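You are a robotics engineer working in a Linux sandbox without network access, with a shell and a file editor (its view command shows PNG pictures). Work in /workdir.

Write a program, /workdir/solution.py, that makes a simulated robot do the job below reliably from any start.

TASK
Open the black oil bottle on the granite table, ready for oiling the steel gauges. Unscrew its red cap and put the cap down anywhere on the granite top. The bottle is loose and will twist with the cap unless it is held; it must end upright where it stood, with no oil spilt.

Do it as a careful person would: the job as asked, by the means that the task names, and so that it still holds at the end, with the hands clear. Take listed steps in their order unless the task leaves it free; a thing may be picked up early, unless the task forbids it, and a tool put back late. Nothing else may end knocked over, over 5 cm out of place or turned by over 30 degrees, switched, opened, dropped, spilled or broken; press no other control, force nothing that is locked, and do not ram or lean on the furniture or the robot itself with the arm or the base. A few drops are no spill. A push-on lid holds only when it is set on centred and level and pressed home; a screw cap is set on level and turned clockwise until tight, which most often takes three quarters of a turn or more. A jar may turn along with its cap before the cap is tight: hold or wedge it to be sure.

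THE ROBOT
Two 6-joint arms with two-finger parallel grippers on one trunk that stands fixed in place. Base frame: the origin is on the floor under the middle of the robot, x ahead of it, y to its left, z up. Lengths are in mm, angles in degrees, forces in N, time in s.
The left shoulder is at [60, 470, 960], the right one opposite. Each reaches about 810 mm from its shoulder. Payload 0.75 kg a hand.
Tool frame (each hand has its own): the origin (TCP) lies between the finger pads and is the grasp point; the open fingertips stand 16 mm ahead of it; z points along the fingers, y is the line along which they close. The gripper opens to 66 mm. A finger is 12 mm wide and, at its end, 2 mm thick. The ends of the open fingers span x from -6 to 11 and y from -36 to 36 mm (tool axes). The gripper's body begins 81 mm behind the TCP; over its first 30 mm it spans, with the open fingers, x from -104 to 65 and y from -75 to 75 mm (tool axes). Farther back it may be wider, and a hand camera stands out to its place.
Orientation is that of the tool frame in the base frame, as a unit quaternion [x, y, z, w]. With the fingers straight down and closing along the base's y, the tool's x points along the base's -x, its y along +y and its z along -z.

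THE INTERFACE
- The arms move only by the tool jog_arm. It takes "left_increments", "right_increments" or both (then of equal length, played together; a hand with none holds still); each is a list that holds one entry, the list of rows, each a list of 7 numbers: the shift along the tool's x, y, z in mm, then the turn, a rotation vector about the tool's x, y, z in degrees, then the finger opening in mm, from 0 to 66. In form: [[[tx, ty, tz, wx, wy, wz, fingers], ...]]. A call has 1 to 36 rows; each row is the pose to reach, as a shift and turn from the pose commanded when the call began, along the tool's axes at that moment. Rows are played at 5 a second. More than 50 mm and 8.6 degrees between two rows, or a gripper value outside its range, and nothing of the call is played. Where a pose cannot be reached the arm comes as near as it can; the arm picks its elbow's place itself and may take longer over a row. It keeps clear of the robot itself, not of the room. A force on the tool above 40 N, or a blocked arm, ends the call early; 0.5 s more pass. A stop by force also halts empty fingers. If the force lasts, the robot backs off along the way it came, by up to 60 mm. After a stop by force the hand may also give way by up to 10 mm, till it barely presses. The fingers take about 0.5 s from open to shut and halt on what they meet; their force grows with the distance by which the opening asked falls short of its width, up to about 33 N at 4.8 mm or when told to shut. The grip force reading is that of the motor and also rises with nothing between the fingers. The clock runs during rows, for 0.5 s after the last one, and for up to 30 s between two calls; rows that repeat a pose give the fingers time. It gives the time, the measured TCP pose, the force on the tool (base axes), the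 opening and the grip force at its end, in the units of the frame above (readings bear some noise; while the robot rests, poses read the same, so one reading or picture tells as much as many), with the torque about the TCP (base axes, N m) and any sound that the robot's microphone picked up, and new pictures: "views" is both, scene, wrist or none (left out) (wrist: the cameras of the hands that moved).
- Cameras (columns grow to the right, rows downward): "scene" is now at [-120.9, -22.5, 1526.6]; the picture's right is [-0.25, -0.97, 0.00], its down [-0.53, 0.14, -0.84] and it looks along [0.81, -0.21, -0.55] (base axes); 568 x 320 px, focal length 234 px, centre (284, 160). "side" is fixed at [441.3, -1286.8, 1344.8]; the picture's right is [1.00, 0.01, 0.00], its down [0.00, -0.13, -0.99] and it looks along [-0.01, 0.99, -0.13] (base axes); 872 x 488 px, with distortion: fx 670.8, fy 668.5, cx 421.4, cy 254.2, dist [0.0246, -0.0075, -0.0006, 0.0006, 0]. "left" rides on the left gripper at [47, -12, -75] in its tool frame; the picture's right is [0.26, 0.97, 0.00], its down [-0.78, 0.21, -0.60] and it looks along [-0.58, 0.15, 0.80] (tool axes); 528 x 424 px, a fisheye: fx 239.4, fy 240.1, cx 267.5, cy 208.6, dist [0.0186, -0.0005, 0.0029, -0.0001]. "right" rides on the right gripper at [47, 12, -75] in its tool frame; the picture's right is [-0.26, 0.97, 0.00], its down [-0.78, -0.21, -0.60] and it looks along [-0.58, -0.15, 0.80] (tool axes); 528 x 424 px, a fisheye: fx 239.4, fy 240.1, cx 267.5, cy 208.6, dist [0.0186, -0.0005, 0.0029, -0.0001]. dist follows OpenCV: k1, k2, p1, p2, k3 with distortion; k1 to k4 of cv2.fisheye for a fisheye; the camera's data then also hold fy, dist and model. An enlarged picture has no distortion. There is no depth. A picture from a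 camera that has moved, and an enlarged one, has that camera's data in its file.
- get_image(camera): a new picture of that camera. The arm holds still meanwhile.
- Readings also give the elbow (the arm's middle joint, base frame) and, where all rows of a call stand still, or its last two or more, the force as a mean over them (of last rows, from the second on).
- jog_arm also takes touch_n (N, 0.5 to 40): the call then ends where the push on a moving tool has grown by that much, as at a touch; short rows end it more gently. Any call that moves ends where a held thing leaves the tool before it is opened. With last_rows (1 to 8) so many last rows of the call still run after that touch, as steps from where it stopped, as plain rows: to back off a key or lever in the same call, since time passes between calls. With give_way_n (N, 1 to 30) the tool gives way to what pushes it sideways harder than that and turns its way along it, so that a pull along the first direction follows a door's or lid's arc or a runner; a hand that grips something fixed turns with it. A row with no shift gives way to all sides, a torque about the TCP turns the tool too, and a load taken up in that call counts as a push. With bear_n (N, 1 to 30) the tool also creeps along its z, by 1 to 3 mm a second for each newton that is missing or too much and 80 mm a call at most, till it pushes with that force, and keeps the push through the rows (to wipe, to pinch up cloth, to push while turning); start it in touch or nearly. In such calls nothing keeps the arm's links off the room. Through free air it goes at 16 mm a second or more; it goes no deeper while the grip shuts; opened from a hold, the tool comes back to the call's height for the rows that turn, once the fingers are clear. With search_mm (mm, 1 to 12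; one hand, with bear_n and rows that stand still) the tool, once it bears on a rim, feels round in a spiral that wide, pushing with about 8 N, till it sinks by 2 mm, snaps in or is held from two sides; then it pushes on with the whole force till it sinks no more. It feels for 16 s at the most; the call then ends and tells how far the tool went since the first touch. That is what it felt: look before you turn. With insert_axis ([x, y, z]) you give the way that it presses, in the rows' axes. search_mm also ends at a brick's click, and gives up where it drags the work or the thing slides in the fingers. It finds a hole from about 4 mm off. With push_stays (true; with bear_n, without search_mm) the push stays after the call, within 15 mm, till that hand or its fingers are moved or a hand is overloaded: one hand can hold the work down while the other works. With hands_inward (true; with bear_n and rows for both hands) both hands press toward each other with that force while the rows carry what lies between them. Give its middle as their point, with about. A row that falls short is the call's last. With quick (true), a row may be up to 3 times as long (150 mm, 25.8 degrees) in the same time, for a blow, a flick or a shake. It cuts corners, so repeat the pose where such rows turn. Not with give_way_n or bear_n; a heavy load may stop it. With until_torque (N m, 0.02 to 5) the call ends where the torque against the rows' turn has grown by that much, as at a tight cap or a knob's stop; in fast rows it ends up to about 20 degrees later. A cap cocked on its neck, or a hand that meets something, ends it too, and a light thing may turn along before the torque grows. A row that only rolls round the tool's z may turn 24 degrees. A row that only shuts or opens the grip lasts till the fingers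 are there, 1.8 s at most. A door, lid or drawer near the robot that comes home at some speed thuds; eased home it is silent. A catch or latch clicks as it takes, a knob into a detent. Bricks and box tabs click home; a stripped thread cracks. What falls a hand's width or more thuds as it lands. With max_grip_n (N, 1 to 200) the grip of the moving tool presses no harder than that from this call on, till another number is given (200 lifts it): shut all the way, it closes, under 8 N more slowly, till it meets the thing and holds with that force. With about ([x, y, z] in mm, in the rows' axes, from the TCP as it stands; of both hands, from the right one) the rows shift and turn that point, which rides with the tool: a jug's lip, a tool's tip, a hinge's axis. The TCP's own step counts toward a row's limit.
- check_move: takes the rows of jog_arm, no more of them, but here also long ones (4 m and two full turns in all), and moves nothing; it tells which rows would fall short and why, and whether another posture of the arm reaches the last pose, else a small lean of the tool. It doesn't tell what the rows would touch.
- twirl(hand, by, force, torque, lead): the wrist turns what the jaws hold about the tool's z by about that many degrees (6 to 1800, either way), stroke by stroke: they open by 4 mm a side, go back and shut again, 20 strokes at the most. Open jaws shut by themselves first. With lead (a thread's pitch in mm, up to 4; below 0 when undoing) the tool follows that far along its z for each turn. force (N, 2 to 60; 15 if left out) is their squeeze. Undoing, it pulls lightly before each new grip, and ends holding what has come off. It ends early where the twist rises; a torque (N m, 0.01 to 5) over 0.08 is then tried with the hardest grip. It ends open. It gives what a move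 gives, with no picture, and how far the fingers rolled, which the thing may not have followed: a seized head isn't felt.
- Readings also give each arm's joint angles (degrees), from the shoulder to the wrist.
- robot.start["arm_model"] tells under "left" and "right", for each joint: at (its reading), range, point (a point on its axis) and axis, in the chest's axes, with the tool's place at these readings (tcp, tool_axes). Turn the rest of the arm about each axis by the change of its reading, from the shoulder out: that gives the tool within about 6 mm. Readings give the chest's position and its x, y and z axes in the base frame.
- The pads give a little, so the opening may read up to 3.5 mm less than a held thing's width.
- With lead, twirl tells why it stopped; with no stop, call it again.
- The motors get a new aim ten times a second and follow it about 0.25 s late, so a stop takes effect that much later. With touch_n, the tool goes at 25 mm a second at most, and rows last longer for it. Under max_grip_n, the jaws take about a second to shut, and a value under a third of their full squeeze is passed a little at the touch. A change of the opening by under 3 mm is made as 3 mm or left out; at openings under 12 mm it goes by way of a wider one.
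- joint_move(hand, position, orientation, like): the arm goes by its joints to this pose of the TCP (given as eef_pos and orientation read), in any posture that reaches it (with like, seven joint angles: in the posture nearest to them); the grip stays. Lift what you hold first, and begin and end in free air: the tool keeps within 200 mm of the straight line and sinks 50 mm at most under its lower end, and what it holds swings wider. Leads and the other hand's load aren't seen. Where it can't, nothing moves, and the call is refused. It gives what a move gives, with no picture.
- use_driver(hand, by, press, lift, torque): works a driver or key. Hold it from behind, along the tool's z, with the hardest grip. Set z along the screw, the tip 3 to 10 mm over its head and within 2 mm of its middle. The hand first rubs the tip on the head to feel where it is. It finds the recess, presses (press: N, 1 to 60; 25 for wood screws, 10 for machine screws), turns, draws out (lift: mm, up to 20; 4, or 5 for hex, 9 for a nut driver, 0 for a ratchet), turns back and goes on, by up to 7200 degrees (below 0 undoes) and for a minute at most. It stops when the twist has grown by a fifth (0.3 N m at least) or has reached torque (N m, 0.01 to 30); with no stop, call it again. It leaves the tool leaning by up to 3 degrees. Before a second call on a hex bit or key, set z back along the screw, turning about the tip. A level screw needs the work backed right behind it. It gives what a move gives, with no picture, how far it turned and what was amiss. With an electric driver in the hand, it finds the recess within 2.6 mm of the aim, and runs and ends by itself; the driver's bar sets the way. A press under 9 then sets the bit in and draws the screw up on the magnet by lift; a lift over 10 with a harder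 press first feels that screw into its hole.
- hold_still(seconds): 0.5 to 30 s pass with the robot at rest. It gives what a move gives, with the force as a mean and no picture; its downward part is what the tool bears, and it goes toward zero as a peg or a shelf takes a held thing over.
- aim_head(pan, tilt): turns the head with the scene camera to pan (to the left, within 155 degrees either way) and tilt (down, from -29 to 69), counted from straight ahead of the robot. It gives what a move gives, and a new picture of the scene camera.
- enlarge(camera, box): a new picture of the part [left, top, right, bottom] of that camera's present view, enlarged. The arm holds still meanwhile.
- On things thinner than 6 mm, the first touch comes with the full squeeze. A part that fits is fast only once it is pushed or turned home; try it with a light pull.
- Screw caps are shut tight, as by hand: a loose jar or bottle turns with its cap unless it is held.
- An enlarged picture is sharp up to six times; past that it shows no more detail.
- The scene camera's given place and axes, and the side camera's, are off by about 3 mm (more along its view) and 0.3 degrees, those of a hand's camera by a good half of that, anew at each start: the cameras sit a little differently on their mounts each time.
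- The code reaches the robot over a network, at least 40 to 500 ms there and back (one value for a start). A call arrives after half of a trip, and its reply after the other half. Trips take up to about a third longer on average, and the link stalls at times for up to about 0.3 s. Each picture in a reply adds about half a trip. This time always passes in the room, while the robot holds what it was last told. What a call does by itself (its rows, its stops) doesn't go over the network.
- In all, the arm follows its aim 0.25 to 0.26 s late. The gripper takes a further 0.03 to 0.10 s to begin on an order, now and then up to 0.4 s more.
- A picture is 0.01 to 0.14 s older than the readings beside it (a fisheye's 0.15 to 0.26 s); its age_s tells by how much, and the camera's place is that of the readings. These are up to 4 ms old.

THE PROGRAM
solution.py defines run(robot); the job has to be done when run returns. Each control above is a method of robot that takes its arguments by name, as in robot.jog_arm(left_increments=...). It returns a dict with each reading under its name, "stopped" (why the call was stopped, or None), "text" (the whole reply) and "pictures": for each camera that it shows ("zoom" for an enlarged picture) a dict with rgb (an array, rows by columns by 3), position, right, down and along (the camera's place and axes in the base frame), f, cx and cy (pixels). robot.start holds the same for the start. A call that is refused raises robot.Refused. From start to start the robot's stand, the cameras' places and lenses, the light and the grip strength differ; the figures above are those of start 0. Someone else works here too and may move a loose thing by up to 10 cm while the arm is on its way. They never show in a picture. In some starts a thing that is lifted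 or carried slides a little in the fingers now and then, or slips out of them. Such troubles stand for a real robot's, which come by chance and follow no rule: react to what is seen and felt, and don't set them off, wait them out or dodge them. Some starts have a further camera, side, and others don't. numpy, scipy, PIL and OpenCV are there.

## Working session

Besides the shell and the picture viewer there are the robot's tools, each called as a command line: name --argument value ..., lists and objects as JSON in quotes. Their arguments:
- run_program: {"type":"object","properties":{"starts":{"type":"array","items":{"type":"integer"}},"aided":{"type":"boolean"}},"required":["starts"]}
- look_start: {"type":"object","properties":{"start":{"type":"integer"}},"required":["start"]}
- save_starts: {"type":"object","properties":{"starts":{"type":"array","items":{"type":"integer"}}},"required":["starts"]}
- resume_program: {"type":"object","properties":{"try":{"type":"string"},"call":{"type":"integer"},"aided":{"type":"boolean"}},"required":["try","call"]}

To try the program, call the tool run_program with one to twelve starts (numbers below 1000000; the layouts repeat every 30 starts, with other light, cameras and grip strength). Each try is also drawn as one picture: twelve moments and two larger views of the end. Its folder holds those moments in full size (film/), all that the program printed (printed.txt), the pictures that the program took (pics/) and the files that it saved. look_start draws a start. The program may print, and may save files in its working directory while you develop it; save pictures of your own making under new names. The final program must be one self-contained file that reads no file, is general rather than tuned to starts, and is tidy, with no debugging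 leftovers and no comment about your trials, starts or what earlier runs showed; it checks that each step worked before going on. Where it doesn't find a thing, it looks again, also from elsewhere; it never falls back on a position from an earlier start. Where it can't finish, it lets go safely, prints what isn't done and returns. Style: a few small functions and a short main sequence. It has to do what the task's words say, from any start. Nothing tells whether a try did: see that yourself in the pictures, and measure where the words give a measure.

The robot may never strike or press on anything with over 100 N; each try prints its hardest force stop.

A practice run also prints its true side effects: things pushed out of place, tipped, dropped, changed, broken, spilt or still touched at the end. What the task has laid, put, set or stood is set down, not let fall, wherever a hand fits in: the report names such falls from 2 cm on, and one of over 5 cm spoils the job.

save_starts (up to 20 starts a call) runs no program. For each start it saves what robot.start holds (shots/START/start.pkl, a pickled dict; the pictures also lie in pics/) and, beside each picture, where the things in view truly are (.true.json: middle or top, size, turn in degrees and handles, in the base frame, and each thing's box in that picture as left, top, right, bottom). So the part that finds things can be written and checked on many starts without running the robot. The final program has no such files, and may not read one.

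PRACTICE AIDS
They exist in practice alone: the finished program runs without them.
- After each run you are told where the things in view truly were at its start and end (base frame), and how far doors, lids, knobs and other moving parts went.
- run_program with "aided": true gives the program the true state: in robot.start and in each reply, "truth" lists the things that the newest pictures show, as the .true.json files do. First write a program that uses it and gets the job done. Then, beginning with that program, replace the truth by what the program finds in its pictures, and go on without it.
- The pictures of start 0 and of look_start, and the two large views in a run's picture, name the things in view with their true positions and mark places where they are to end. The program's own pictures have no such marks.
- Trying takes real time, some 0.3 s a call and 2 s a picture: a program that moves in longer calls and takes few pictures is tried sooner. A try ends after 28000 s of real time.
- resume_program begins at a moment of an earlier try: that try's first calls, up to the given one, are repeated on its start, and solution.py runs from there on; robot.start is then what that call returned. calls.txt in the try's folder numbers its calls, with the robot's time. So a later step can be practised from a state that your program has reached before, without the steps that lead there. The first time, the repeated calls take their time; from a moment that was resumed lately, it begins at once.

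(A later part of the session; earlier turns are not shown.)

View /workdir/runs/012_start15/film.png

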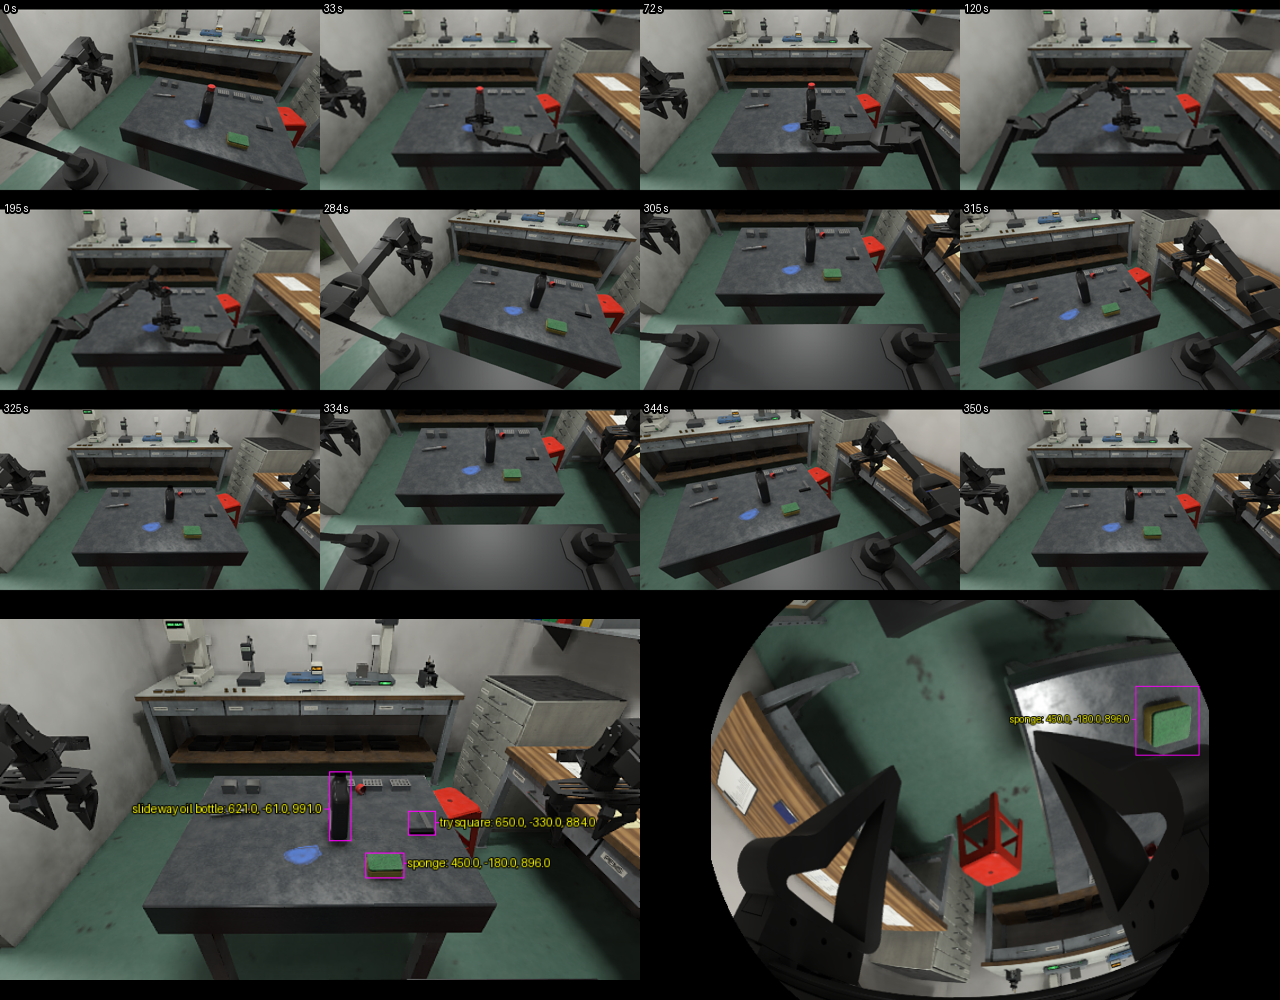

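```bash
cd /workdir/dev && wc -l core.py && cat core.py
```

```text
726 core.py
"""Open the oil bottle and put its cap down on the granite top.

The cap is too far off for a hand pointing down, so one hand pinches the bottle's flat faces while
the other takes the cap from the side and swings round it, stroke by stroke. The head camera finds
the bottle; each hand aims by fitting the bottle's outline in its own camera.
Lengths are in mm, angles in degrees; a pose is (position, axes) in the base frame.
"""
from collections import namedtuple
from contextlib import contextmanager
from itertools import chain

import cv2
import numpy as np
from scipy.ndimage import gaussian_filter1d, map_coordinates
from scipy.optimize import least_squares
from scipy.spatial.transform import Rotation

UP = np.array([0.0, 0.0, 1.0])

# The bottle and its cap, as sections (height, half length, half width, squareness).
CAP_RADIUS, CAP_HALF_HEIGHT, CAP_ABOVE_FOOT = 19.5, 11.0, 216.0
BODY_SECTIONS = [(0, 45, 20, 3.7), (0.05, 51, 24.5, 3.7), (2, 57, 27.7, 3.8), (8, 58.7, 28.4, 4.3),
                 (140, 58.7, 28.4, 4.3), (150, 58, 28.2, 4), (160, 54.3, 26.8, 3.8), (170, 45, 24.8, 3.3),
                 (180, 34, 23, 2.9), (190, 23.4, 20.8, 2.2), (197, 18.2, 18, 2), (204, 16.7, 16.7, 2)]
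CAP_SECTIONS = [(-10.55, 16, 16, 2), (-10.5, 18.8, 18.8, 2), (-9.5, 19.5, 19.5, 2),
                (10.2, 19.5, 19.5, 2), (11.7, 18.3, 18.3, 2), (11.75, 16, 16, 2)]

OPEN, SHUT, ON_CAP, ON_BODY = 66.0, 0.0, 37.0, 55.0   # finger openings
WRIST_REACH = 586.0                                   # shoulder to wrist, with some bend left in the elbow
HOLD_POINT = np.array([-14.0, 0.0, -118.0])           # holding fingertips, from the shut cap in the bottle's axes
HOLD_TILT, FLAT_TILT, STEEP_TILT = 5.0, 20.0, 42.0    # fingers below the level
HANDS_APART = 24.0                                    # least difference of the two hands' headings
LONGEST_STROKE, SHORTEST_STROKE = 48.0, 30.0
PULL = 14.0                                           # upward lead in each stroke; only a free cap follows it
FREE_RISE, CLEAR_RISE = 4.0, 38.0                     # more than a stroke of the thread gives; well over the neck
HEAD_VIEWS = [(0, 35), (20, 42), (-20, 42), (0, 25), (0, 55)]

# at: the middle of the shut cap; axes: x along the flat faces, z up the neck.
Bottle = namedtuple("Bottle", "at axes")
Plan = namedtuple("Plan", "holder turner slant slide")


class Unfinished(Exception):
    """A step did not work."""


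# ---------------------------------------------------------------- geometry

def unit(v):
    return v / np.linalg.norm(v, axis=-1, keepdims=True)


def turned(rotvec):
    return Rotation.from_rotvec(rotvec, degrees=True).as_matrix()


def rotvec(axes):
    return Rotation.from_matrix(axes).as_rotvec(degrees=True)


def heading(vector):
    return np.degrees(np.arctan2(vector[1], vector[0]))


def wrapped(angle):
    return (angle + 180) % 360 - 180


def hand_axes(towards, tilt):
    """Tool axes with the fingers on this heading, tilted below the level and closing level."""
    return Rotation.from_euler("ZY", [towards, 90 + tilt], degrees=True).as_matrix()


def loft(sections, base=0.0):
    """Grids of surface points and outward normals through superelliptic sections."""
    sections = np.array(sections, float)
    heights = np.union1d(sections[:, 0], np.arange(sections[0, 0] + 2.5, sections[-1, 0], 3))
    a, b, power = (np.interp(heights, sections[:, 0], sections[:, i])[:, None] for i in (1, 2, 3))
    angle = np.linspace(0, 2 * np.pi, 73)
    c, s = np.cos(angle), np.sin(angle)
    k = (np.abs(c) ** power + np.abs(s) ** power) ** (-1 / power)
    points = np.stack([a * k * c, b * k * s, base + heights[:, None] + 0 * k], -1)
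    return points, unit(np.cross(np.gradient(points, axis=1), np.gradient(points, axis=0)))


BODY, CAP = loft(BODY_SECTIONS, -CAP_ABOVE_FOOT), loft(CAP_SECTIONS)


# ---------------------------------------------------------------- pictures

def camera_axes(pic):
    return np.column_stack([pic["right"], pic["down"], pic["along"]])


def project(pic, points):
    """Pixels of base-frame points."""
    x, y, z = np.moveaxis((points - pic["position"]) @ camera_axes(pic), -1, 0)
    if pic.get("model") == "fisheye":
        r = np.hypot(x, y) + 1e-9
        t = np.arctan2(r, z)
        scale = t * np.polyval([*pic["dist"][::-1], 1], t * t) / r
    else:
        scale = 1 / z
    return np.stack([pic["f"] * x * scale + pic["cx"], pic.get("fy", pic["f"]) * y * scale + pic["cy"]], -1) - 0.5


def sight_lines(pic, pixels):
    """Unit base-frame directions of pixels."""
    xy = (pixels + 0.5 - [pic["cx"], pic["cy"]]) / [pic["f"], pic.get("fy", pic["f"])]
    r = np.linalg.norm(xy, axis=-1, keepdims=True) + 1e-9
    t = np.arctan(r)
    if pic.get("model") == "fisheye":
        for _ in range(4):
            t = r / np.polyval([*pic["dist"][::-1], 1], t * t)
    return np.concatenate([xy / r * np.sin(t), np.cos(t)], -1) @ camera_axes(pic).T


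def redness(pic):
    r, g, b = np.moveaxis(cv2.GaussianBlur(pic["rgb"].astype("f4"), (0, 0), 0.7), -1, 0)
    excess = np.clip(r - np.maximum(g, b) - 1.5 * np.abs(g - b), 0, None)
    return excess / np.maximum(cv2.dilate(excess, np.ones((7, 7))), 0.25 * r + 10)


def darkness(pic):
    grey = pic["rgb"].astype("f4").mean(-1)
    return -cv2.GaussianBlur(grey, (0, 0), 0.7) / (0.6 * cv2.GaussianBlur(grey, (0, 0), 6) + 15)


def red_patches(pic):
    """For each compact red patch, where it would be if it were the cap."""
    mask = cv2.morphologyEx((redness(pic) > 0.5).astype("u1"), cv2.MORPH_CLOSE, np.ones((5, 5)))
    found = []
    for contour in cv2.findContours(mask, cv2.RETR_EXTERNAL, cv2.CHAIN_APPROX_NONE)[0]:
        if len(contour) >= 14 and cv2.contourArea(contour) > 0.5 * cv2.contourArea(cv2.convexHull(contour)):
            edge = sight_lines(pic, contour[:, 0])
            middle = unit(edge.mean(0))
            width = np.ptp(edge @ unit(np.cross(middle, UP))) + 1 / pic["f"]
            found.append(pic["position"] + middle * 2 * CAP_RADIUS / width)
    return found


def nearest_patch(pic, expected):
    return min(red_patches(pic), key=lambda patch: np.linalg.norm(patch - expected), default=expected)


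def silhouette(pic, shape, at, axes):
    mask = np.zeros(pic["rgb"].shape[:2], "u1")
    rings = np.round(project(pic, shape[0][:, ::2] @ axes.T + at) * 8).astype("i4")
    for i in range(len(rings) - 1):
        cv2.fillConvexPoly(mask, cv2.convexHull(np.vstack(rings[i:i + 2])), 1, shift=3)
    return mask


def outline(pic, shape, at, axes, hidden):
    """Points of a shape (in its own axes) on its visible outline, their pixels and outward directions."""
    both = np.concatenate(shape, -1)
    facing = np.sum(shape[1] * unit(shape[0] - (pic["position"] - at) @ axes), -1)
    grazed = []
    for a, b in ((np.s_[:-1], np.s_[1:]), (np.s_[:, :-1], np.s_[:, 1:])):
        flips = facing[a] * facing[b] < 0
        share = (facing[a][flips] / (facing[a][flips] - facing[b][flips]))[:, None]
        grazed.append(both[a][flips] * (1 - share) + both[b][flips] * share)
    points, normals = np.hsplit(np.vstack(grazed), 2)
    pixels = project(pic, points @ axes.T + at)
    out = unit(project(pic, (points + 0.1 * normals) @ axes.T + at) - pixels)
    seen = map_coordinates(hidden, (pixels + 2.5 * out).T[::-1], order=0, cval=1) == 0
    return points[seen], pixels[seen], out[seen]


def nearest_edges(image, pixels, out, span):
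    """For each pixel, the best outward fall of the image within span pixels, and its strength (0 to 1)."""
    steps = np.arange(-span - 3, span + 3.1, 0.25)
    samples = pixels[:, None] + steps[:, None] * out[:, None]
    profile = map_coordinates(image, [samples[..., 1], samples[..., 0]], order=1, mode="nearest")
    fall = np.clip(-gaussian_filter1d(profile, 3, order=1) * 35, 0, None)
    best = np.argmax(np.sqrt(fall) * np.exp(-0.5 * (steps / span) ** 2), 1)
    return pixels + steps[best, None] * out, np.minimum(fall[np.arange(len(best)), best], 1)


def fit_bottle(pic, guess, slack, with_body=True):
    """Fit the bottle, or its cap alone, to the picture's edges; the guess's rotations may be off by slack.

    Returns the bottle and the shares of the body's and of the cap's outline that lie on edges.
    """
    dark, red = darkness(pic), redness(pic)
    slack, change = np.r_[30, 30, 30, slack], np.zeros(6)

    def changed(x):
        return Bottle(guess.at + x[:3], turned(x[3:]) @ guess.axes)

    def misfit(x):
        at, axes = changed(x)
        return np.sum((project(pic, points @ axes.T + at) - edges) * out, -1)

    for span in (14, 10, 7, 5, 3, 2, 2):
        now, parts = changed(change), []
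        cap = silhouette(pic, CAP, *now)
        views = [(CAP, red, cap)]
        if with_body:
            both = cap | silhouette(pic, BODY, *now)
            views = [(CAP, red, both if pic["position"][2] < now.at[2] - 60 else cap), (BODY, dark, both)]
        for shape, image, hidden in views:
            points, pixels, out = outline(pic, shape, *now, hidden)
            parts.append((points, out, *nearest_edges(image, pixels, out, span), np.full(len(out), shape is CAP)))
        points, out, edges, strength, on_cap = (np.concatenate(part) for part in zip(*parts))
        for _ in range(3):
            weight = 0.5 * strength / np.hypot(1, misfit(change) / (0.35 * span))
            change = least_squares(lambda x: np.r_[misfit(x) * weight, x / slack], change, method="lm").x
    good = strength * (np.abs(misfit(change)) < 1.2)
    return changed(change), *(good[part].sum() / max(part.sum(), 20) for part in (~on_cap, on_cap))


def best_fit(pic, guesses, slack, with_body=True):
    return max((fit_bottle(pic, guess, slack, with_body) for guess in guesses), key=lambda fit: 2 * fit[1] + fit[2])


def head_pictures(robot):
    for pan, tilt in HEAD_VIEWS:
        yield robot.aim_head(pan=pan, tilt=tilt)["pictures"]["scene"]


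def close_up(robot, pic, point, radius):
    """The head camera's enlarged picture round a point."""
    middle, half = project(pic, point), radius * pic["f"] / np.linalg.norm(point - pic["position"])
    size = pic["rgb"].shape[1::-1]
    box = np.r_[np.clip(middle - half, 0, np.subtract(size, 20)), np.clip(middle + half, 20, size)]
    return robot.enlarge(camera="scene", box=[int(v) for v in box])["pictures"]["zoom"]


def find_bottle(robot):
    """Look round with the head for a red cap on a black bottle; None if there is none."""
    for pic in head_pictures(robot):
        for patch in red_patches(pic):
            if not 500 < np.linalg.norm(patch - pic["position"]) < 1400:
                continue
            zoom = close_up(robot, pic, patch - 100 * UP, 160)
            at = nearest_patch(zoom, patch)
            guesses = [Bottle(at, turned(yaw * UP)) for yaw in (0, 15, -15, 35, -35, 60, -60, 90)]
            bottle, body, cap = best_fit(zoom, guesses, [0.1, 0.1, 10])
            if body > 0.55 and cap > 0.6:
                return Bottle(bottle.at, turned(heading(bottle.axes[:, 0]) * UP))
    return None


def find_cap(robot, arms, bottle):
    """Look with the head, then with the hands, for a red patch of the cap's size at the table's height."""
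    height = bottle.at[2] - CAP_ABOVE_FOOT + CAP_HALF_HEIGHT
    for pic in chain(head_pictures(robot), (arm.picture() for arm in arms)):
        for sight in (patch - pic["position"] for patch in red_patches(pic)):
            stretch = (height - pic["position"][2]) / sight[2]
            cap = pic["position"] + stretch * sight
            if 0.7 < stretch < 1.3 and np.linalg.norm(cap - bottle.at) < 600:
                return cap
    raise Unfinished("the cap is not to be seen on the table")


def still_there(robot, bottle):
    """Whether the head camera sees the cap where it was."""
    pic = robot.get_image(camera="scene")["pictures"]["scene"]
    return any(np.linalg.norm(project(pic, p) - project(pic, bottle.at)) < 2.5 for p in red_patches(pic))


def bare_granite(pic, foot):
    """A grid of points at the table's height, and each one's distance from anything but bare granite."""
    x, y = np.meshgrid(np.arange(-400, 401, 4.0), np.arange(-500, 501, 4.0), indexing="ij")
    grid = foot + np.stack([x, y, 0 * x], -1)
    pixels = project(pic, grid).astype("f4")
    top = cv2.GaussianBlur(cv2.remap(pic["rgb"].astype("f4"), pixels, None, cv2.INTER_LINEAR) + 5, (0, 0), 1.2)
    grey, near = top.mean(-1), np.hypot(x, y) < 180
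    tint = top / grey[..., None]
    plain = np.abs(tint - np.median(tint[near], 0)).max(-1) < 0.1
    plain &= np.abs(np.log(grey / cv2.GaussianBlur(grey, (0, 0), 6))) < 0.2
    labels = cv2.connectedComponents(plain.astype("u1"), connectivity=4)[1]
    table = labels == np.bincount(labels[near & plain], minlength=1).argmax()
    return grid, 4 * cv2.distanceTransform(np.pad(table & plain, 1).astype("u1"), cv2.DIST_L2, 5)[1:-1, 1:-1]


# ---------------------------------------------------------------- arms

class Arm:
    """One arm, steered by its joints.

    Each joint truly stands a steady offset from its reading, which the hand camera measures, and
    trails its aim by a lag that depends on the way it turns, which the readings show.
    """

    def __init__(self, robot, name):
        self.robot, self.name, self.reply = robot, name, robot.start
        model = robot.start["arm_model"][name]
        chest, chest_axes = np.array(robot.start["chest position"]), np.array(robot.start["chest axes"])
        self.moving = [i for i, (low, high) in enumerate(model["range"]) if high > low]
        self.model_angles = np.array(model["at"])[self.moving]
        self.points = chest + np.array(model["point"])[self.moving] @ chest_axes
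        self.joint_axes = unit(np.array(model["axis"])[self.moving] @ chest_axes)
        self.tool = chest + model["tcp"] @ chest_axes, turned(rotvec((model["tool_axes"] @ chest_axes).T))
        self.shoulder = self.points[1]
        self.hand_length = np.linalg.norm(self.tool[0] - self.points[4])
        self.side, self.reach = np.sign(self.shoulder[1]), WRIST_REACH
        pic, (at, axes) = robot.start["pictures"][name], self.read_pose()
        self.camera = (pic["position"] - at) @ axes, axes.T @ camera_axes(pic)
        self.opening, self.aim = OPEN, self.angles()
        self.offset, self.sightings = np.zeros(6), []
        self.lag = np.array([[-0.2, -2.0, -0.9, -0.4, -0.4, -0.2], [0.2, -0.3, 0.1, 0.4, 0.3, 0.2]])
        self.rising = np.ones(6, int)

    def read(self, what):
        return self.reply[f"{self.name}_{what}"]

    def read_pose(self):
        return np.array(self.read("eef_pos")), Rotation.from_quat(self.read("orientation")).as_matrix()

    def angles(self):
        return np.array(self.read("joint angles"))[self.moving]

    def forward(self, angles):
        """The tool's pose at these joint angles."""
        at, axes = self.tool
        turns = turned((angles - self.model_angles)[:, None] * self.joint_axes)
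        for point, turn in zip(self.points[::-1], turns[::-1]):
< truncated lines 322-384 >
...."""
        at, axes = self.pose()
        shares = np.linspace(0, 1, 2 + int(abs(by) / 3.5))[1:]
        self.follow([(pivot + turned(by * u * UP) @ (at - pivot) + shift * u, turned(by * u * UP) @ axes)
                     for u in shares], free)

    def grip(self, opening):
        self.opening = opening
        self.play([self.aim])

    def check_grip(self, width, what):
        if abs(self.read("opening") - width) > 6:
            raise Unfinished(f"the {what} is not in the {self.name} fingers")

    def relax(self):
        """Stop pushing on whatever the hand touches."""
        self.play(list(np.linspace(self.aim, self.angles() + self.lag.mean(0), 4)[1:]))

    def park(self):
        self.move(self.shoulder + [240, 0, 200], hand_axes(0, 90), step=30)

    def picture(self):
        """The hand camera's picture, placed where the hand truly is."""
        pic = self.robot.get_image(camera=self.name)["pictures"][self.name]
        at, axes = self.pose()
        return dict(pic, position=at + axes @ self.camera[0],
                    **dict(zip(("right", "down", "along"), (axes @ self.camera[1]).T)))

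    def look(self, expected, with_body):
        """The bottle as the hand camera sees it, going by its whole outline or by the cap's alone."""
        pic = self.picture()
        sight = expected.at - pic["position"]
        behind_patch = pic["position"] + unit(nearest_patch(pic, expected.at) - pic["position"]) * np.linalg.norm(sight)
        rolls, slack = ((0,), 2) if self.sightings else ((0, -6, 6), 4)
        guesses = [Bottle(at, turned(roll * unit(sight)) @ expected.axes)
                   for at in (expected.at, behind_patch) for roll in rolls]
        seen, body, cap = best_fit(pic, guesses, [slack] * 3, with_body)
        if (body if with_body else cap) < 0.5:
            raise Unfinished(f"the {self.name} hand does not see the {'bottle' if with_body else 'cap'}")
        return seen

    def look_at_cap(self, expected):
        return self.look(Bottle(expected, np.eye(3)), with_body=False).at

    def calibrate(self, bottle, with_body):
        """Look at the bottle, whose place is known, and refine the joint offsets. Returns it as seen."""
        seen = self.look(bottle, with_body)
        at, axes = self.pose()
        self.sightings.append((self.angles(), (seen.at - at) @ axes, axes.T @ seen.axes, bottle))

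        def miss(offset):
            misses = [offset / 4]
            for angles, point, turn, known in self.sightings:
                at, axes = self.forward(angles + offset)
                misses += [(at + axes @ point - known.at) / 2, rotvec(turn @ known.axes.T @ axes) / [2.5, 2, 1]]
            return np.concatenate(misses)
        self.offset = least_squares(miss, self.offset, method="lm").x
        at, axes = self.pose()
        return Bottle(at + axes @ self.sightings[-1][1], axes @ self.sightings[-1][2])


# ---------------------------------------------------------------- planning

def hold_pose(bottle, slant, back=0.0):
    """The holding hand's pose, its fingertips back mm short of their place on the flat faces."""
    axes = bottle.axes @ hand_axes(slant, HOLD_TILT)
    return bottle.at + bottle.axes @ (HOLD_POINT - [back, 0, 0]) - 16 * axes[:, 2], axes


def turn_axes(turner, cap, towards):
    """The turning hand's axes: steeper for a nearer cap, which keeps both elbow and wrist bent."""
    distance = np.linalg.norm((cap - turner.shoulder)[:2])
    return hand_axes(towards, np.interp(distance, [615, 700], [STEEP_TILT, FLAT_TILT]))


def stroke_range(turner, bottle, slant):
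    """First and last heading of the turning hand: in reach, clear of the holding hand, anticlockwise."""
    straight = heading(bottle.at - turner.shoulder)
    holding = heading(bottle.axes[:, 0]) + slant
    usable = [h for h in straight + np.arange(-40, 41, 2.0)
              if turner.side * wrapped(holding - h) >= HANDS_APART
              and turner.reaches(bottle.at + CLEAR_RISE * UP, turn_axes(turner, bottle.at, h))]
    usable = sorted(usable, key=lambda h: abs(h - straight))[:1 + int(LONGEST_STROKE / 2)]
    return min(usable, default=0), max(usable, default=0)


def make_plan(arms, bottle):
    """Which hand holds, how slanted to the faces, and how far the bottle must slide to be in both hands' reach."""
    slides = sorted((np.array([x, y, 0.0]) for x in range(-200, 41, 20) for y in range(-200, 201, 20)),
                    key=np.linalg.norm)
    for slide in slides:
        moved = bottle._replace(at=bottle.at + slide)
        for lean in (0, 4, 8, 12):
            for turner, holder in (arms, arms[::-1]):
                slant = turner.side * lean
                if all(holder.reaches(*hold_pose(b, slant)) for b in (bottle, moved)):
                    if np.ptp(stroke_range(turner, moved, slant)) >= SHORTEST_STROKE:
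                        return Plan(holder, turner, slant, slide)
    raise Unfinished("the bottle is out of reach")


def find_spot(robot, turner, bottle):
    """The nearest roomy patch of bare granite on the turning hand's side of the bottle."""
    pic = robot.get_image(camera="scene")["pictures"]["scene"]
    grid, room = bare_granite(pic, bottle.at - CAP_ABOVE_FOOT * UP)
    outward = unit((grid - turner.shoulder) * [1, 1, 0])
    under_hand = np.indices(room.shape) - np.moveaxis(outward[..., :2], -1, 0) * 100 / 4
    room = np.minimum(room, map_coordinates(room, under_hand, order=0) + 40)
    fingers = outward * np.cos(np.radians(STEEP_TILT)) - UP * np.sin(np.radians(STEEP_TILT))
    usable = turner.reaches(grid + 150 * UP + 10 * outward, fingers[..., None].repeat(3, -1))
    usable &= turner.side * (grid - bottle.at) @ bottle.axes[:, 1] > 160
    merit = np.where(usable, np.minimum(room, 110) - 0.15 * np.linalg.norm(grid - bottle.at, axis=-1), -np.inf)
    best = np.unravel_index(merit.argmax(), merit.shape)
    if not usable[best] or room[best] < 40:
        raise Unfinished("there is no free spot for the cap")
    return grid[best]


def choose_picker(arms, bottle, cap):
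    """The arm that reaches a cap on the table without passing close to the bottle, and its hand's axes."""
    for arm in sorted(arms, key=lambda arm: np.linalg.norm(arm.shoulder - cap)):
        axes = hand_axes(heading(cap - arm.shoulder), STEEP_TILT)
        under_arm = np.linspace(cap - 80 * axes[:, 2], arm.shoulder)
        if arm.reaches(cap + 50 * UP, axes) and np.linalg.norm((under_arm - bottle.at)[:, :2], axis=1).min() > 160:
            return arm, axes
    raise Unfinished("the cap has fallen where it cannot be picked up safely")


# ---------------------------------------------------------------- holding the bottle

def close_in(robot, plan, bottle):
    """Bring the open holding fingers round the bottle, watching that it stays where it was seen."""
    holder = plan.holder
    holder.sightings.clear()
    at, axes = hold_pose(bottle, plan.slant, back=140)
    holder.move(at + 25 * UP, axes, step=30)
    for back in (120, 90, 65):
        if not still_there(robot, bottle):
            raise Unfinished("the bottle was moved")
        seen = holder.calibrate(bottle, with_body=True)
        holder.settle(*hold_pose(bottle._replace(at=seen.at), plan.slant, back))
    for back in (58, 30, 0):
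        for _ in range(3):
            before, seen = seen, holder.look(seen, with_body=True)
            if np.linalg.norm(seen.at - before.at) > 12:
                raise Unfinished("the bottle was moved")
            tips = seen.at + seen.axes @ HOLD_POINT
            aimed = bottle._replace(at=tips - bottle.axes @ HOLD_POINT)
            at, axes = holder.pose()
            ahead, aside, _ = (tips - at - 16 * axes[:, 2]) @ bottle.axes
            if abs(aside) < 2 or back == 0:
                break
            holder.settle(*hold_pose(aimed, plan.slant, ahead))
        holder.settle(*hold_pose(aimed, plan.slant, back), step=6)


def slide_bottle(holder, at, axes):
    """Slide the held bottle slowly over the table till the hand has this pose."""
    for _ in range(2):
        if np.linalg.norm((holder.pose()[0] - at)[:2]) > 8:
            holder.move(at, axes, step=4, free=False)
    holder.relax()
    holder.check_grip(ON_BODY, "bottle")


def back_off(plan, bottle):
    """Open the holding hand, draw it straight off the bottle and park it."""
    holder, along = plan.holder, bottle.axes[:, 0]
    holder.grip(OPEN)
    at, axes = holder.pose()
    way = (at - hold_pose(bottle, plan.slant, back=100)[0]) @ along
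    holder.move(at - max(way, 0) * along + 15 * UP, axes, step=6)
    holder.park()


@contextmanager
def holding(robot, plan, bottle):
    """Hold the bottle by its flat faces in both hands' reach; afterwards leave it where it stood."""
    holder = plan.holder
    try:
        close_in(robot, plan, bottle)
        holder.grip(SHUT)
        holder.check_grip(ON_BODY, "bottle")
        at, axes = holder.pose()
        try:
            slide_bottle(holder, at + plan.slide, axes)
            yield bottle._replace(at=bottle.at + holder.pose()[0] - at)
        finally:
            slide_bottle(holder, at, axes)
    finally:
        back_off(plan, bottle)


# ---------------------------------------------------------------- handling the cap

def approach_cap(turner, bottle, first, last):
    """Bring the turning hand before the cap, measuring its joint offsets at both ends of the stroke."""
    turner.sightings.clear()
    for towards, back in (((first + last) / 2, 150), (last, 110), (last, 70), (first, 70), (first, 40)):
        axes = turn_axes(turner, bottle.at, towards)
        turner.move(bottle.at - back * axes[:, 2], axes, step=15 if turner.sightings else 30)
        seen = turner.calibrate(bottle, with_body=False)
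    return seen.at


def take_cap(arm, cap, axes):
    """Centre the open fingers on the cap and shut them; returns where it is."""
    for _ in range(5):
        arm.settle(cap + UP, axes, step=6, within=2.5)
        cap = arm.look_at_cap(cap)
        if np.linalg.norm(arm.pose()[0] - cap - UP) < 3:
            break
    arm.grip(SHUT)
    arm.check_grip(ON_CAP, "cap")
    return cap


def pull_cap(turner, cap, by):
    """Turn the held cap by an angle while drawing it up lightly; whether it rose."""
    height = turner.pose()[0][2]
    turner.swing(cap, by, PULL * UP, free=False)
    return turner.pose()[0][2] > height + FREE_RISE


def unscrew(turner, bottle, slant):
    """Turn the cap stroke by stroke till it comes free; returns where it sat."""
    first, last = stroke_range(turner, bottle, slant)
    cap = approach_cap(turner, bottle, first, last)
    for _ in range(25):
        cap = take_cap(turner, cap, turn_axes(turner, bottle.at, first))
        if pull_cap(turner, cap, last - first) and pull_cap(turner, cap, 0):
            return cap
        turner.relax()
        turner.grip(OPEN)
        turner.swing(cap, first - last, cap + UP - turner.pose()[0], free=True)
    raise Unfinished("the cap did not come off")


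def lift_off(turner, height):
    """Lift the free cap straight up, turning the hand to where it reaches highest."""
    clear = np.r_[turner.pose()[0][:2], height]
    axes = turn_axes(turner, clear, heading(clear - turner.shoulder))
    for extra in (0, 4):
        turner.move(clear + extra * UP, axes, step=4, free=False)
        if turner.pose()[0][2] > height - 9:
            return
    raise Unfinished("the cap did not lift off the neck")


def pick_up_cap(arm, cap, axes):
    """Take the cap from the table, aiming by the hand camera."""
    for back in (140, 90, 50):
        arm.settle(cap - back * axes[:, 2], axes, step=20, within=4)
        cap = arm.look_at_cap(cap)
    arm.settle(cap + 6 * UP, axes, step=6, within=4)
    arm.grip(SHUT)
    arm.check_grip(ON_CAP, "cap")
    arm.move(cap + 60 * UP, axes, step=6)


def carry_cap(arm, spot):
    """Carry the held cap to just over the spot."""
    at, axes = arm.pose()
    arm.move(at + 70 * unit((spot - at) * [1, 1, 0]) + 5 * UP, axes, step=12)
    axes = hand_axes(heading(spot - arm.shoulder), STEEP_TILT)
    arm.move(spot + 56 * UP, axes, step=15)
    arm.settle(spot + 38 * UP, axes, step=6, within=4)
    arm.check_grip(ON_CAP, "cap")


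def let_go(arm):
    """Lower what the fingers hold till something bears it, open them, withdraw and park."""
    if arm.opening == SHUT and arm.read("opening") > 15:
        at, axes = arm.pose()
        for depth in range(12, 300, 6):
            arm.move(at - depth * UP, axes, step=3, free=False)
            if arm.pose()[0][2] - (at[2] - depth) > 10:
                break
        arm.relax()
    arm.grip(OPEN)
    at, axes = arm.pose()
    arm.move(at + 35 * UP - 35 * axes[:, 2], axes, step=6)
    arm.park()


# ---------------------------------------------------------------- the job

def open_bottle(robot, arms, bottle):
    """Hold the bottle, unscrew the cap and put it down; returns where."""
    plan = make_plan(arms, bottle)
    with holding(robot, plan, bottle) as held:
        spot = find_spot(robot, plan.turner, held)
        try:
            seat = unscrew(plan.turner, held, plan.slant)
            lift_off(plan.turner, seat[2] + CLEAR_RISE)
            carry_cap(plan.turner, spot)
        finally:
            let_go(plan.turner)
    return spot


def recover_cap(robot, arms, bottle):
    """Pick up a cap that has slipped onto the table and put it down properly; returns where."""
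    cap = find_cap(robot, arms, bottle)
    arm, axes = choose_picker(arms, bottle, cap)
    spot = find_spot(robot, arm, bottle)
    try:
        pick_up_cap(arm, cap, axes)
        carry_cap(arm, spot)
    finally:
        let_go(arm)
    return spot


def check_cap(robot, arms, bottle, spot):
    if np.linalg.norm((find_cap(robot, arms, bottle) - spot)[:2]) > 50:
        raise Unfinished("the cap is not where it was put")


def bottle_in_place(robot, bottle):
    """Whether the head camera sees the bottle upright where it stood."""
    zoom = close_up(robot, next(head_pictures(robot)), bottle.at - 100 * UP, 160)
    seen, body, _ = fit_bottle(zoom, bottle, [0.1, 0.1, 10])
    return body > 0.5 and np.linalg.norm(seen.at - bottle.at) < 30


def run(robot):
    arms, bottle = [Arm(robot, "left"), Arm(robot, "right")], None
    for _ in range(6):
        try:
            for arm in arms:
                arm.park()
            capped = find_bottle(robot)
            bottle = capped or bottle
            if bottle is None:
                raise Unfinished("the bottle was not found")
            spot = open_bottle(robot, arms, bottle) if capped else recover_cap(robot, arms, bottle)
            check_cap(robot, arms, bottle, spot)
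            if not bottle_in_place(robot, bottle):
                print("Not done: the cap is off and put down, but the bottle is not seen where it stood.")
            return
        except (Unfinished, robot.Refused) as error:
            problem = str(error)
            print("Starting afresh:", problem)
    print("Not done:", problem)
```

```bash
cd /workdir/dev && cat dbg.py test_move.py stats.py mont.py; ls ../runs
```

```text
# ======== development logging
import functools, traceback
np.set_printoptions(precision=1, suppress=True, linewidth=220)
_out = open("dbg.txt", "w"); _n = [0]; _R = [None]
def log(*a): print(f"[{_n[0]}]", *a, file=_out, flush=True)
def _att(R): return np.degrees([np.arctan2(-R[0,1],R[1,1]),-np.arcsin(R[2,2]),np.arcsin(R[2,1])])
def _b(b): return None if b is None else f"at {b.at} rot {rotvec(b.axes)}"
class _Robot:
    def __init__(s, r): s._r = r; s.start = r.start; s.Refused = r.Refused; s._t = None
    def __getattr__(s, name):
        def f(**k):
            o = getattr(s._r, name)(**k); _n[0] += 1
            if o.get("stopped"): log("STOP", name, o["stopped"])
            for key in o:
                if key not in ("stopped","text","pictures","truth","time_s") and not key.startswith(("left_","right_","chest","head pan","left joints","right joints","taken")) and "times;" not in key: log("  NOTE", key, o[key])
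            if o.get("truth"):
                t = [(t["name"][:3], t["centre"], t.get("yaw"), t.get("tilt")) for t in o["truth"] if t["name"] in ("slideway oil bottle", "lid")]
                if t != s._t: log("  TRUTH", t)
                s._t = t
            return o
        return f
def _wrap(owner, name, after):
    f = owner[name] if isinstance(owner, dict) else getattr(owner, name)
    def g(*a, **k):
        r = f(*a, **k); after(r, *a, **k); return r
    if isinstance(owner, dict): owner[name] = g
    else: setattr(owner, name, g)
def _state(s): p, R = s.pose(); return f"{s.name[0]} {p} {_att(R)} F {s.read('contact_force')} op {s.read('opening')}"
_wrap(Arm, "follow", lambda r, s, poses, free=True: log("   go" if free else "   push", _state(s), "err", s.pose()[0] - poses[-1][0], len(poses)))
_wrap(Arm, "grip", lambda r, s, o: log("  grip", _state(s), s.read("grasp_force"), "t", s.reply["time_s"], s.angles()))
_wrap(Arm, "calibrate", lambda r, s, *a, **k: log("  cal", s.name, s.offset, _b(r)))
_G = globals()
_wrap(_G, "best_fit", lambda r, *a: log("   fit", _b(r[0]), "%.2f %.2f" % r[1:]))
_wrap(_G, "find_bottle", lambda r, *a: log("FOUND", _b(r)))
_wrap(_G, "still_there", lambda r, *a: r or log("MOVED"))
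_wrap(_G, "make_plan", lambda r, *a: log("PLAN hold", r.holder.name, r.slant, r.slide))
_wrap(_G, "find_spot", lambda r, *a: log("SPOT", r))
_wrap(_G, "approach_cap", lambda r, t, b, f, l: log("RANGE %.0f %.0f" % (f, l)))
_wrap(_G, "lift_off", lambda r, *a: log("LIFTED", r))
_wrap(_G, "let_go", lambda r, *a: log("LETGO"))
_wrap(_G, "find_cap", lambda r, *a: log("CAP", r))
_wrap(_G, "bottle_in_place", lambda r, *a: log("INPLACE", r))
_wrap(_G, "fit_bottle", lambda r, *a: _L.__setitem__(0, r))
_L = [None]
_wrap(_G, "bottle_in_place", lambda r, *a: log("   final", _b(_L[0][0]), "%.2f" % _L[0][1]))
_print = print
def print(*a, **k):
    _print(*a, **k)
    if "file" not in k: log("PRINT", *a)
_run = run
def run(robot):
    try: _run(_Robot(robot))
    except Exception: log(traceback.format_exc()); raise


# ======== development test: first slide the bottle somewhere else
_job = _run
def _run(robot):
    arms = [Arm(robot, "left"), Arm(robot, "right")]
    for arm in arms: arm.park()
    bottle = find_bottle(robot)
    rng = np.random.default_rng(int(abs(robot.start["head pan, tilt"][0]) * 1000 + robot.start["head pan, tilt"][1] * 10))
    for _ in range(200):
        a = rng.uniform(*ANGLES); shift = rng.uniform(70, 100) * np.array([np.cos(np.radians(a)), np.sin(np.radians(a)), 0])
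        plans = [Plan(h, t, t.side * lean, shift) for lean in (0, 4, 8) for t, h in (arms, arms[::-1])
                 if all(h.reaches(*hold_pose(b, t.side * lean)) for b in (bottle, bottle._replace(at=bottle.at + shift)))]
        if plans: break
    plan = plans[0]
    log("PRESLIDE", plan.holder.name, plan.slant, shift)
    close_in(robot, plan, bottle); plan.holder.grip(SHUT)
    at, axes = plan.holder.pose()
    slide_bottle(plan.holder, at + shift, axes)
    back_off(plan, bottle._replace(at=bottle.at + shift))
    for arm in arms:
        Arm._keep[arm.name] = arm
    log("JOB"); _job(robot)
Arm._keep = {}
_init = Arm.__init__
def _new_init(self, robot, name):
    _init(self, robot, name)
    if name in Arm._keep: self.reply, self.aim = Arm._keep[name].reply, Arm._keep[name].aim
Arm.__init__ = _new_init
ANGLES = (-110, 70)
import re,glob,sys,numpy as np
for d in sorted(sum((glob.glob(f'/workdir/runs/{p}_*') for p in sys.argv[1:]),[])):
    L=open(d+'/dbg.txt').read().split('\n')
    F={'l':[0],'r':[0]}; el={'l':[180],'r':[180]}; dz=[]; lid=None; tilt=0; bz=0; z0=None; sc=[]; pos=[]; lastlid=None; yaw=0
    for l in L:
        m=re.search(r'(go|push|grip) ([lr]) \[([^\]]*)\] .* F \[([^\]]*)\] op ([\d.]+)',l)
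        if m:
            F[m[2]].append(np.linalg.norm([float(x) for x in m[4].split(',')])); z=float(m[3].split()[2])
            k=re.search(r' t [\d.]+ \[([^\]]*)\]',l)
            if k: el[m[2]].append(float(k[1].split()[2]))
            if m[1]=='grip': z0=z if 30<float(m[5])<45 else None
            elif m[1]=='push' and z0 and z0>1000: dz.append(round(z-z0,1)); z0=None
        m=re.search(r"'sli', \[([^\]]*)\], ([-\d.]+), (\d+)",l)
        if m: p=[float(x) for x in m[1].split(',')]; pos.append(p); tilt=max(tilt,int(m[3])); yaw=max(yaw,abs(float(m[2])))
        m=re.search(r"'lid', (\[[^\]]*\]), ([-\d.]+), (\d+)",l)
        if m: lastlid=m[1]+' tilt '+m[3]
        m=re.search(r'fit at .* ([\d.]+) ([\d.]+)$',l)
        if m: sc.append(float(m[1]) or float(m[2]))
    pos=np.array(pos) if pos else np.zeros((1,3))
    pr=[l.split('PRINT')[1][:90] for l in L if 'PRINT' in l]
    print(d.split('/')[-1],'F',*(round(max(v)) for v in F.values()),'elbow',*(min(v) for v in el.values()),'dz',dz,'| bottle tilt',tilt,'yaw',yaw,'span',np.ptp(pos,axis=0),'score',min(sc),'lid',lastlid,*pr, 'TRACEBACK' if any('Traceback' in l for l in L) else '')
import sys
from PIL import Image, ImageDraw
def mont(files,out,cols=3,w=528,gamma=0.8):
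    ims=[Image.open(f).convert('RGB') for f in files]
    ims=[im.resize((w,int(im.height*w/im.width)),Image.LANCZOS) for im in ims]
    rows=[ims[i:i+cols] for i in range(0,len(ims),cols)]
    W=Image.new('RGB',(w*cols,sum(max(i.height for i in r) for r in rows))); y=0;k=0
    for r in rows:
        for j,im in enumerate(r):
            im=im.point(lambda v:int(255*(v/255)**gamma)); ImageDraw.Draw(im).text((3,3),files[k].split('/')[-1],fill=(255,255,0)); W.paste(im,(j*w,y)); k+=1
        y+=max(i.height for i in r)
    W.save(out)
if __name__=='__main__':
    d=sys.argv[1]; mont([f'{d}/{n}.png' for n in sys.argv[4:]],'/workdir/pics/v.png',int(sys.argv[2]),int(sys.argv[3]))
003_start0
004_start0
004_start10
004_start11
004_start12
004_start7
005_start0
006_start0
006_start2
006_start6
007_start0
007_start1
007_start2
008_start2
008_start3
008_start4
008_start5
008_start8
008_start9
009_start13
009_start14
009_start15
009_start16
009_start17
009_start18
009_start19
009_start20
009_start21
009_start22
009_start23
009_start24
010_start13
010_start18
010_start21
010_start25
010_start26
010_start27
010_start28
010_start29
010_start30
010_start31
010_start33
010_start34
011_start18
011_start20
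011_start22
011_start35
011_start36
011_start37
011_start38
011_start39
011_start41
011_start47
011_start53
011_start59
012_start13
012_start14
012_start15
012_start16
012_start2
012_start4
012_start5
012_start8
```

```bash
cd /workdir/dev && sed -n 315,392p core.py
```

```text
    def forward(self, angles):
        """The tool's pose at these joint angles."""
        at, axes = self.tool
        turns = turned((angles - self.model_angles)[:, None] * self.joint_axes)
        for point, turn in zip(self.points[::-1], turns[::-1]):
            at, axes = point + turn @ (at - point), turn @ axes
        return at, axes

    def inverse(self, pose, near):
        """The readings, near these, at which the tool truly has this pose."""
        def miss(angles):
            at, axes = self.forward(angles + self.offset)
            return np.r_[at - pose[0], 3 * rotvec(axes @ pose[1].T), 0.05 * (angles - near)]
        solved = least_squares(miss, near, method="lm")
        if np.linalg.norm(solved.fun[:6]) > 5:
            raise Unfinished(f"the {self.name} arm cannot reach {pose[0].round()}")
        return solved.x

    def pose(self):
        return self.forward(self.angles() + self.offset)

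    def reaches(self, at, axes):
        return np.linalg.norm(at - axes[..., 2] * self.hand_length - self.shoulder, axis=-1) < self.reach

    def play(self, aims):
        """Send joint aims as rows of the tool; a stop is an error."""
        for first in range(0, len(aims), 35):
            chunk, (at, axes) = aims[first:first + 35], self.forward(self.aim)
            rows = [[*map(float, np.r_[(p - at) @ axes, rotvec(axes.T @ a)]), self.opening]
                    for p, a in map(self.forward, chunk + chunk[-1:])]
            self.reply, self.aim = self.robot.jog_arm(**{f"{self.name}_increments": [rows]}), chunk[-1]
            if self.reply["stopped"]:
                self.aim = self.angles() + self.lag.mean(0)
                if "force" in self.reply["stopped"]:
                    self.reach -= 10  # near full stretch, the joints' friction reads as a large force
                raise Unfinished(f"the {self.name} arm was stopped: {self.reply['stopped']}")

    def follow(self, poses, free=True):
        """Go through these poses, leading each joint by its lag. In free air the lags are refined."""
        angles, aims = self.angles(), [self.aim]
        for pose in poses:
            goal = self.inverse(pose, angles)
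            self.rising = np.where(np.abs(goal - angles) > 0.08, goal > angles, self.rising)
            angles, aim = goal, goal + np.choose(self.rising, self.lag)
            (p, a), (q, b) = self.forward(aims[-1]), self.forward(aim)
            rows = 1 + int(max(np.linalg.norm(q - p) / 40, np.linalg.norm(rotvec(a.T @ b)) / 7))
            aims.extend(np.linspace(aims[-1], aim, rows + 1)[1:])
        self.play(aims[1:])
        if free:
            self.lag[self.rising, range(6)] += 0.7 * np.clip(angles - self.angles(), -1, 1)

    def move(self, at, axes, step=10.0, free=True):
        """Go to a pose along a straight line, step mm a row."""
        start, start_axes = self.pose()
        turn = rotvec(axes @ start_axes.T)
        rows = 1 + int(max(np.linalg.norm(at - start) / step, np.linalg.norm(turn) / 4))
        self.follow([(start + (at - start) * u, turned(turn * u) @ start_axes)
                     for u in np.linspace(0, 1, rows + 1)[1:]], free)

    def settle(self, at, axes, step=10.0, within=1.8):
        """Move, and make up for what the soft joints fall short."""
        for _ in range(4):
            self.move(at, axes, step)
            if np.linalg.norm(self.pose()[0] - at) < within:
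                break

    def swing(self, pivot, by, shift, free):
        """Turn the hand about the upright line through pivot, shifting it evenly on the way."""
        at, axes = self.pose()
        shares = np.linspace(0, 1, 2 + int(abs(by) / 3.5))[1:]
        self.follow([(pivot + turned(by * u * UP) @ (at - pivot) + shift * u, turned(by * u * UP) @ axes)
                     for u in shares], free)

    def grip(self, opening):
        self.opening = opening
        self.play([self.aim])

    def check_grip(self, width, what):
```

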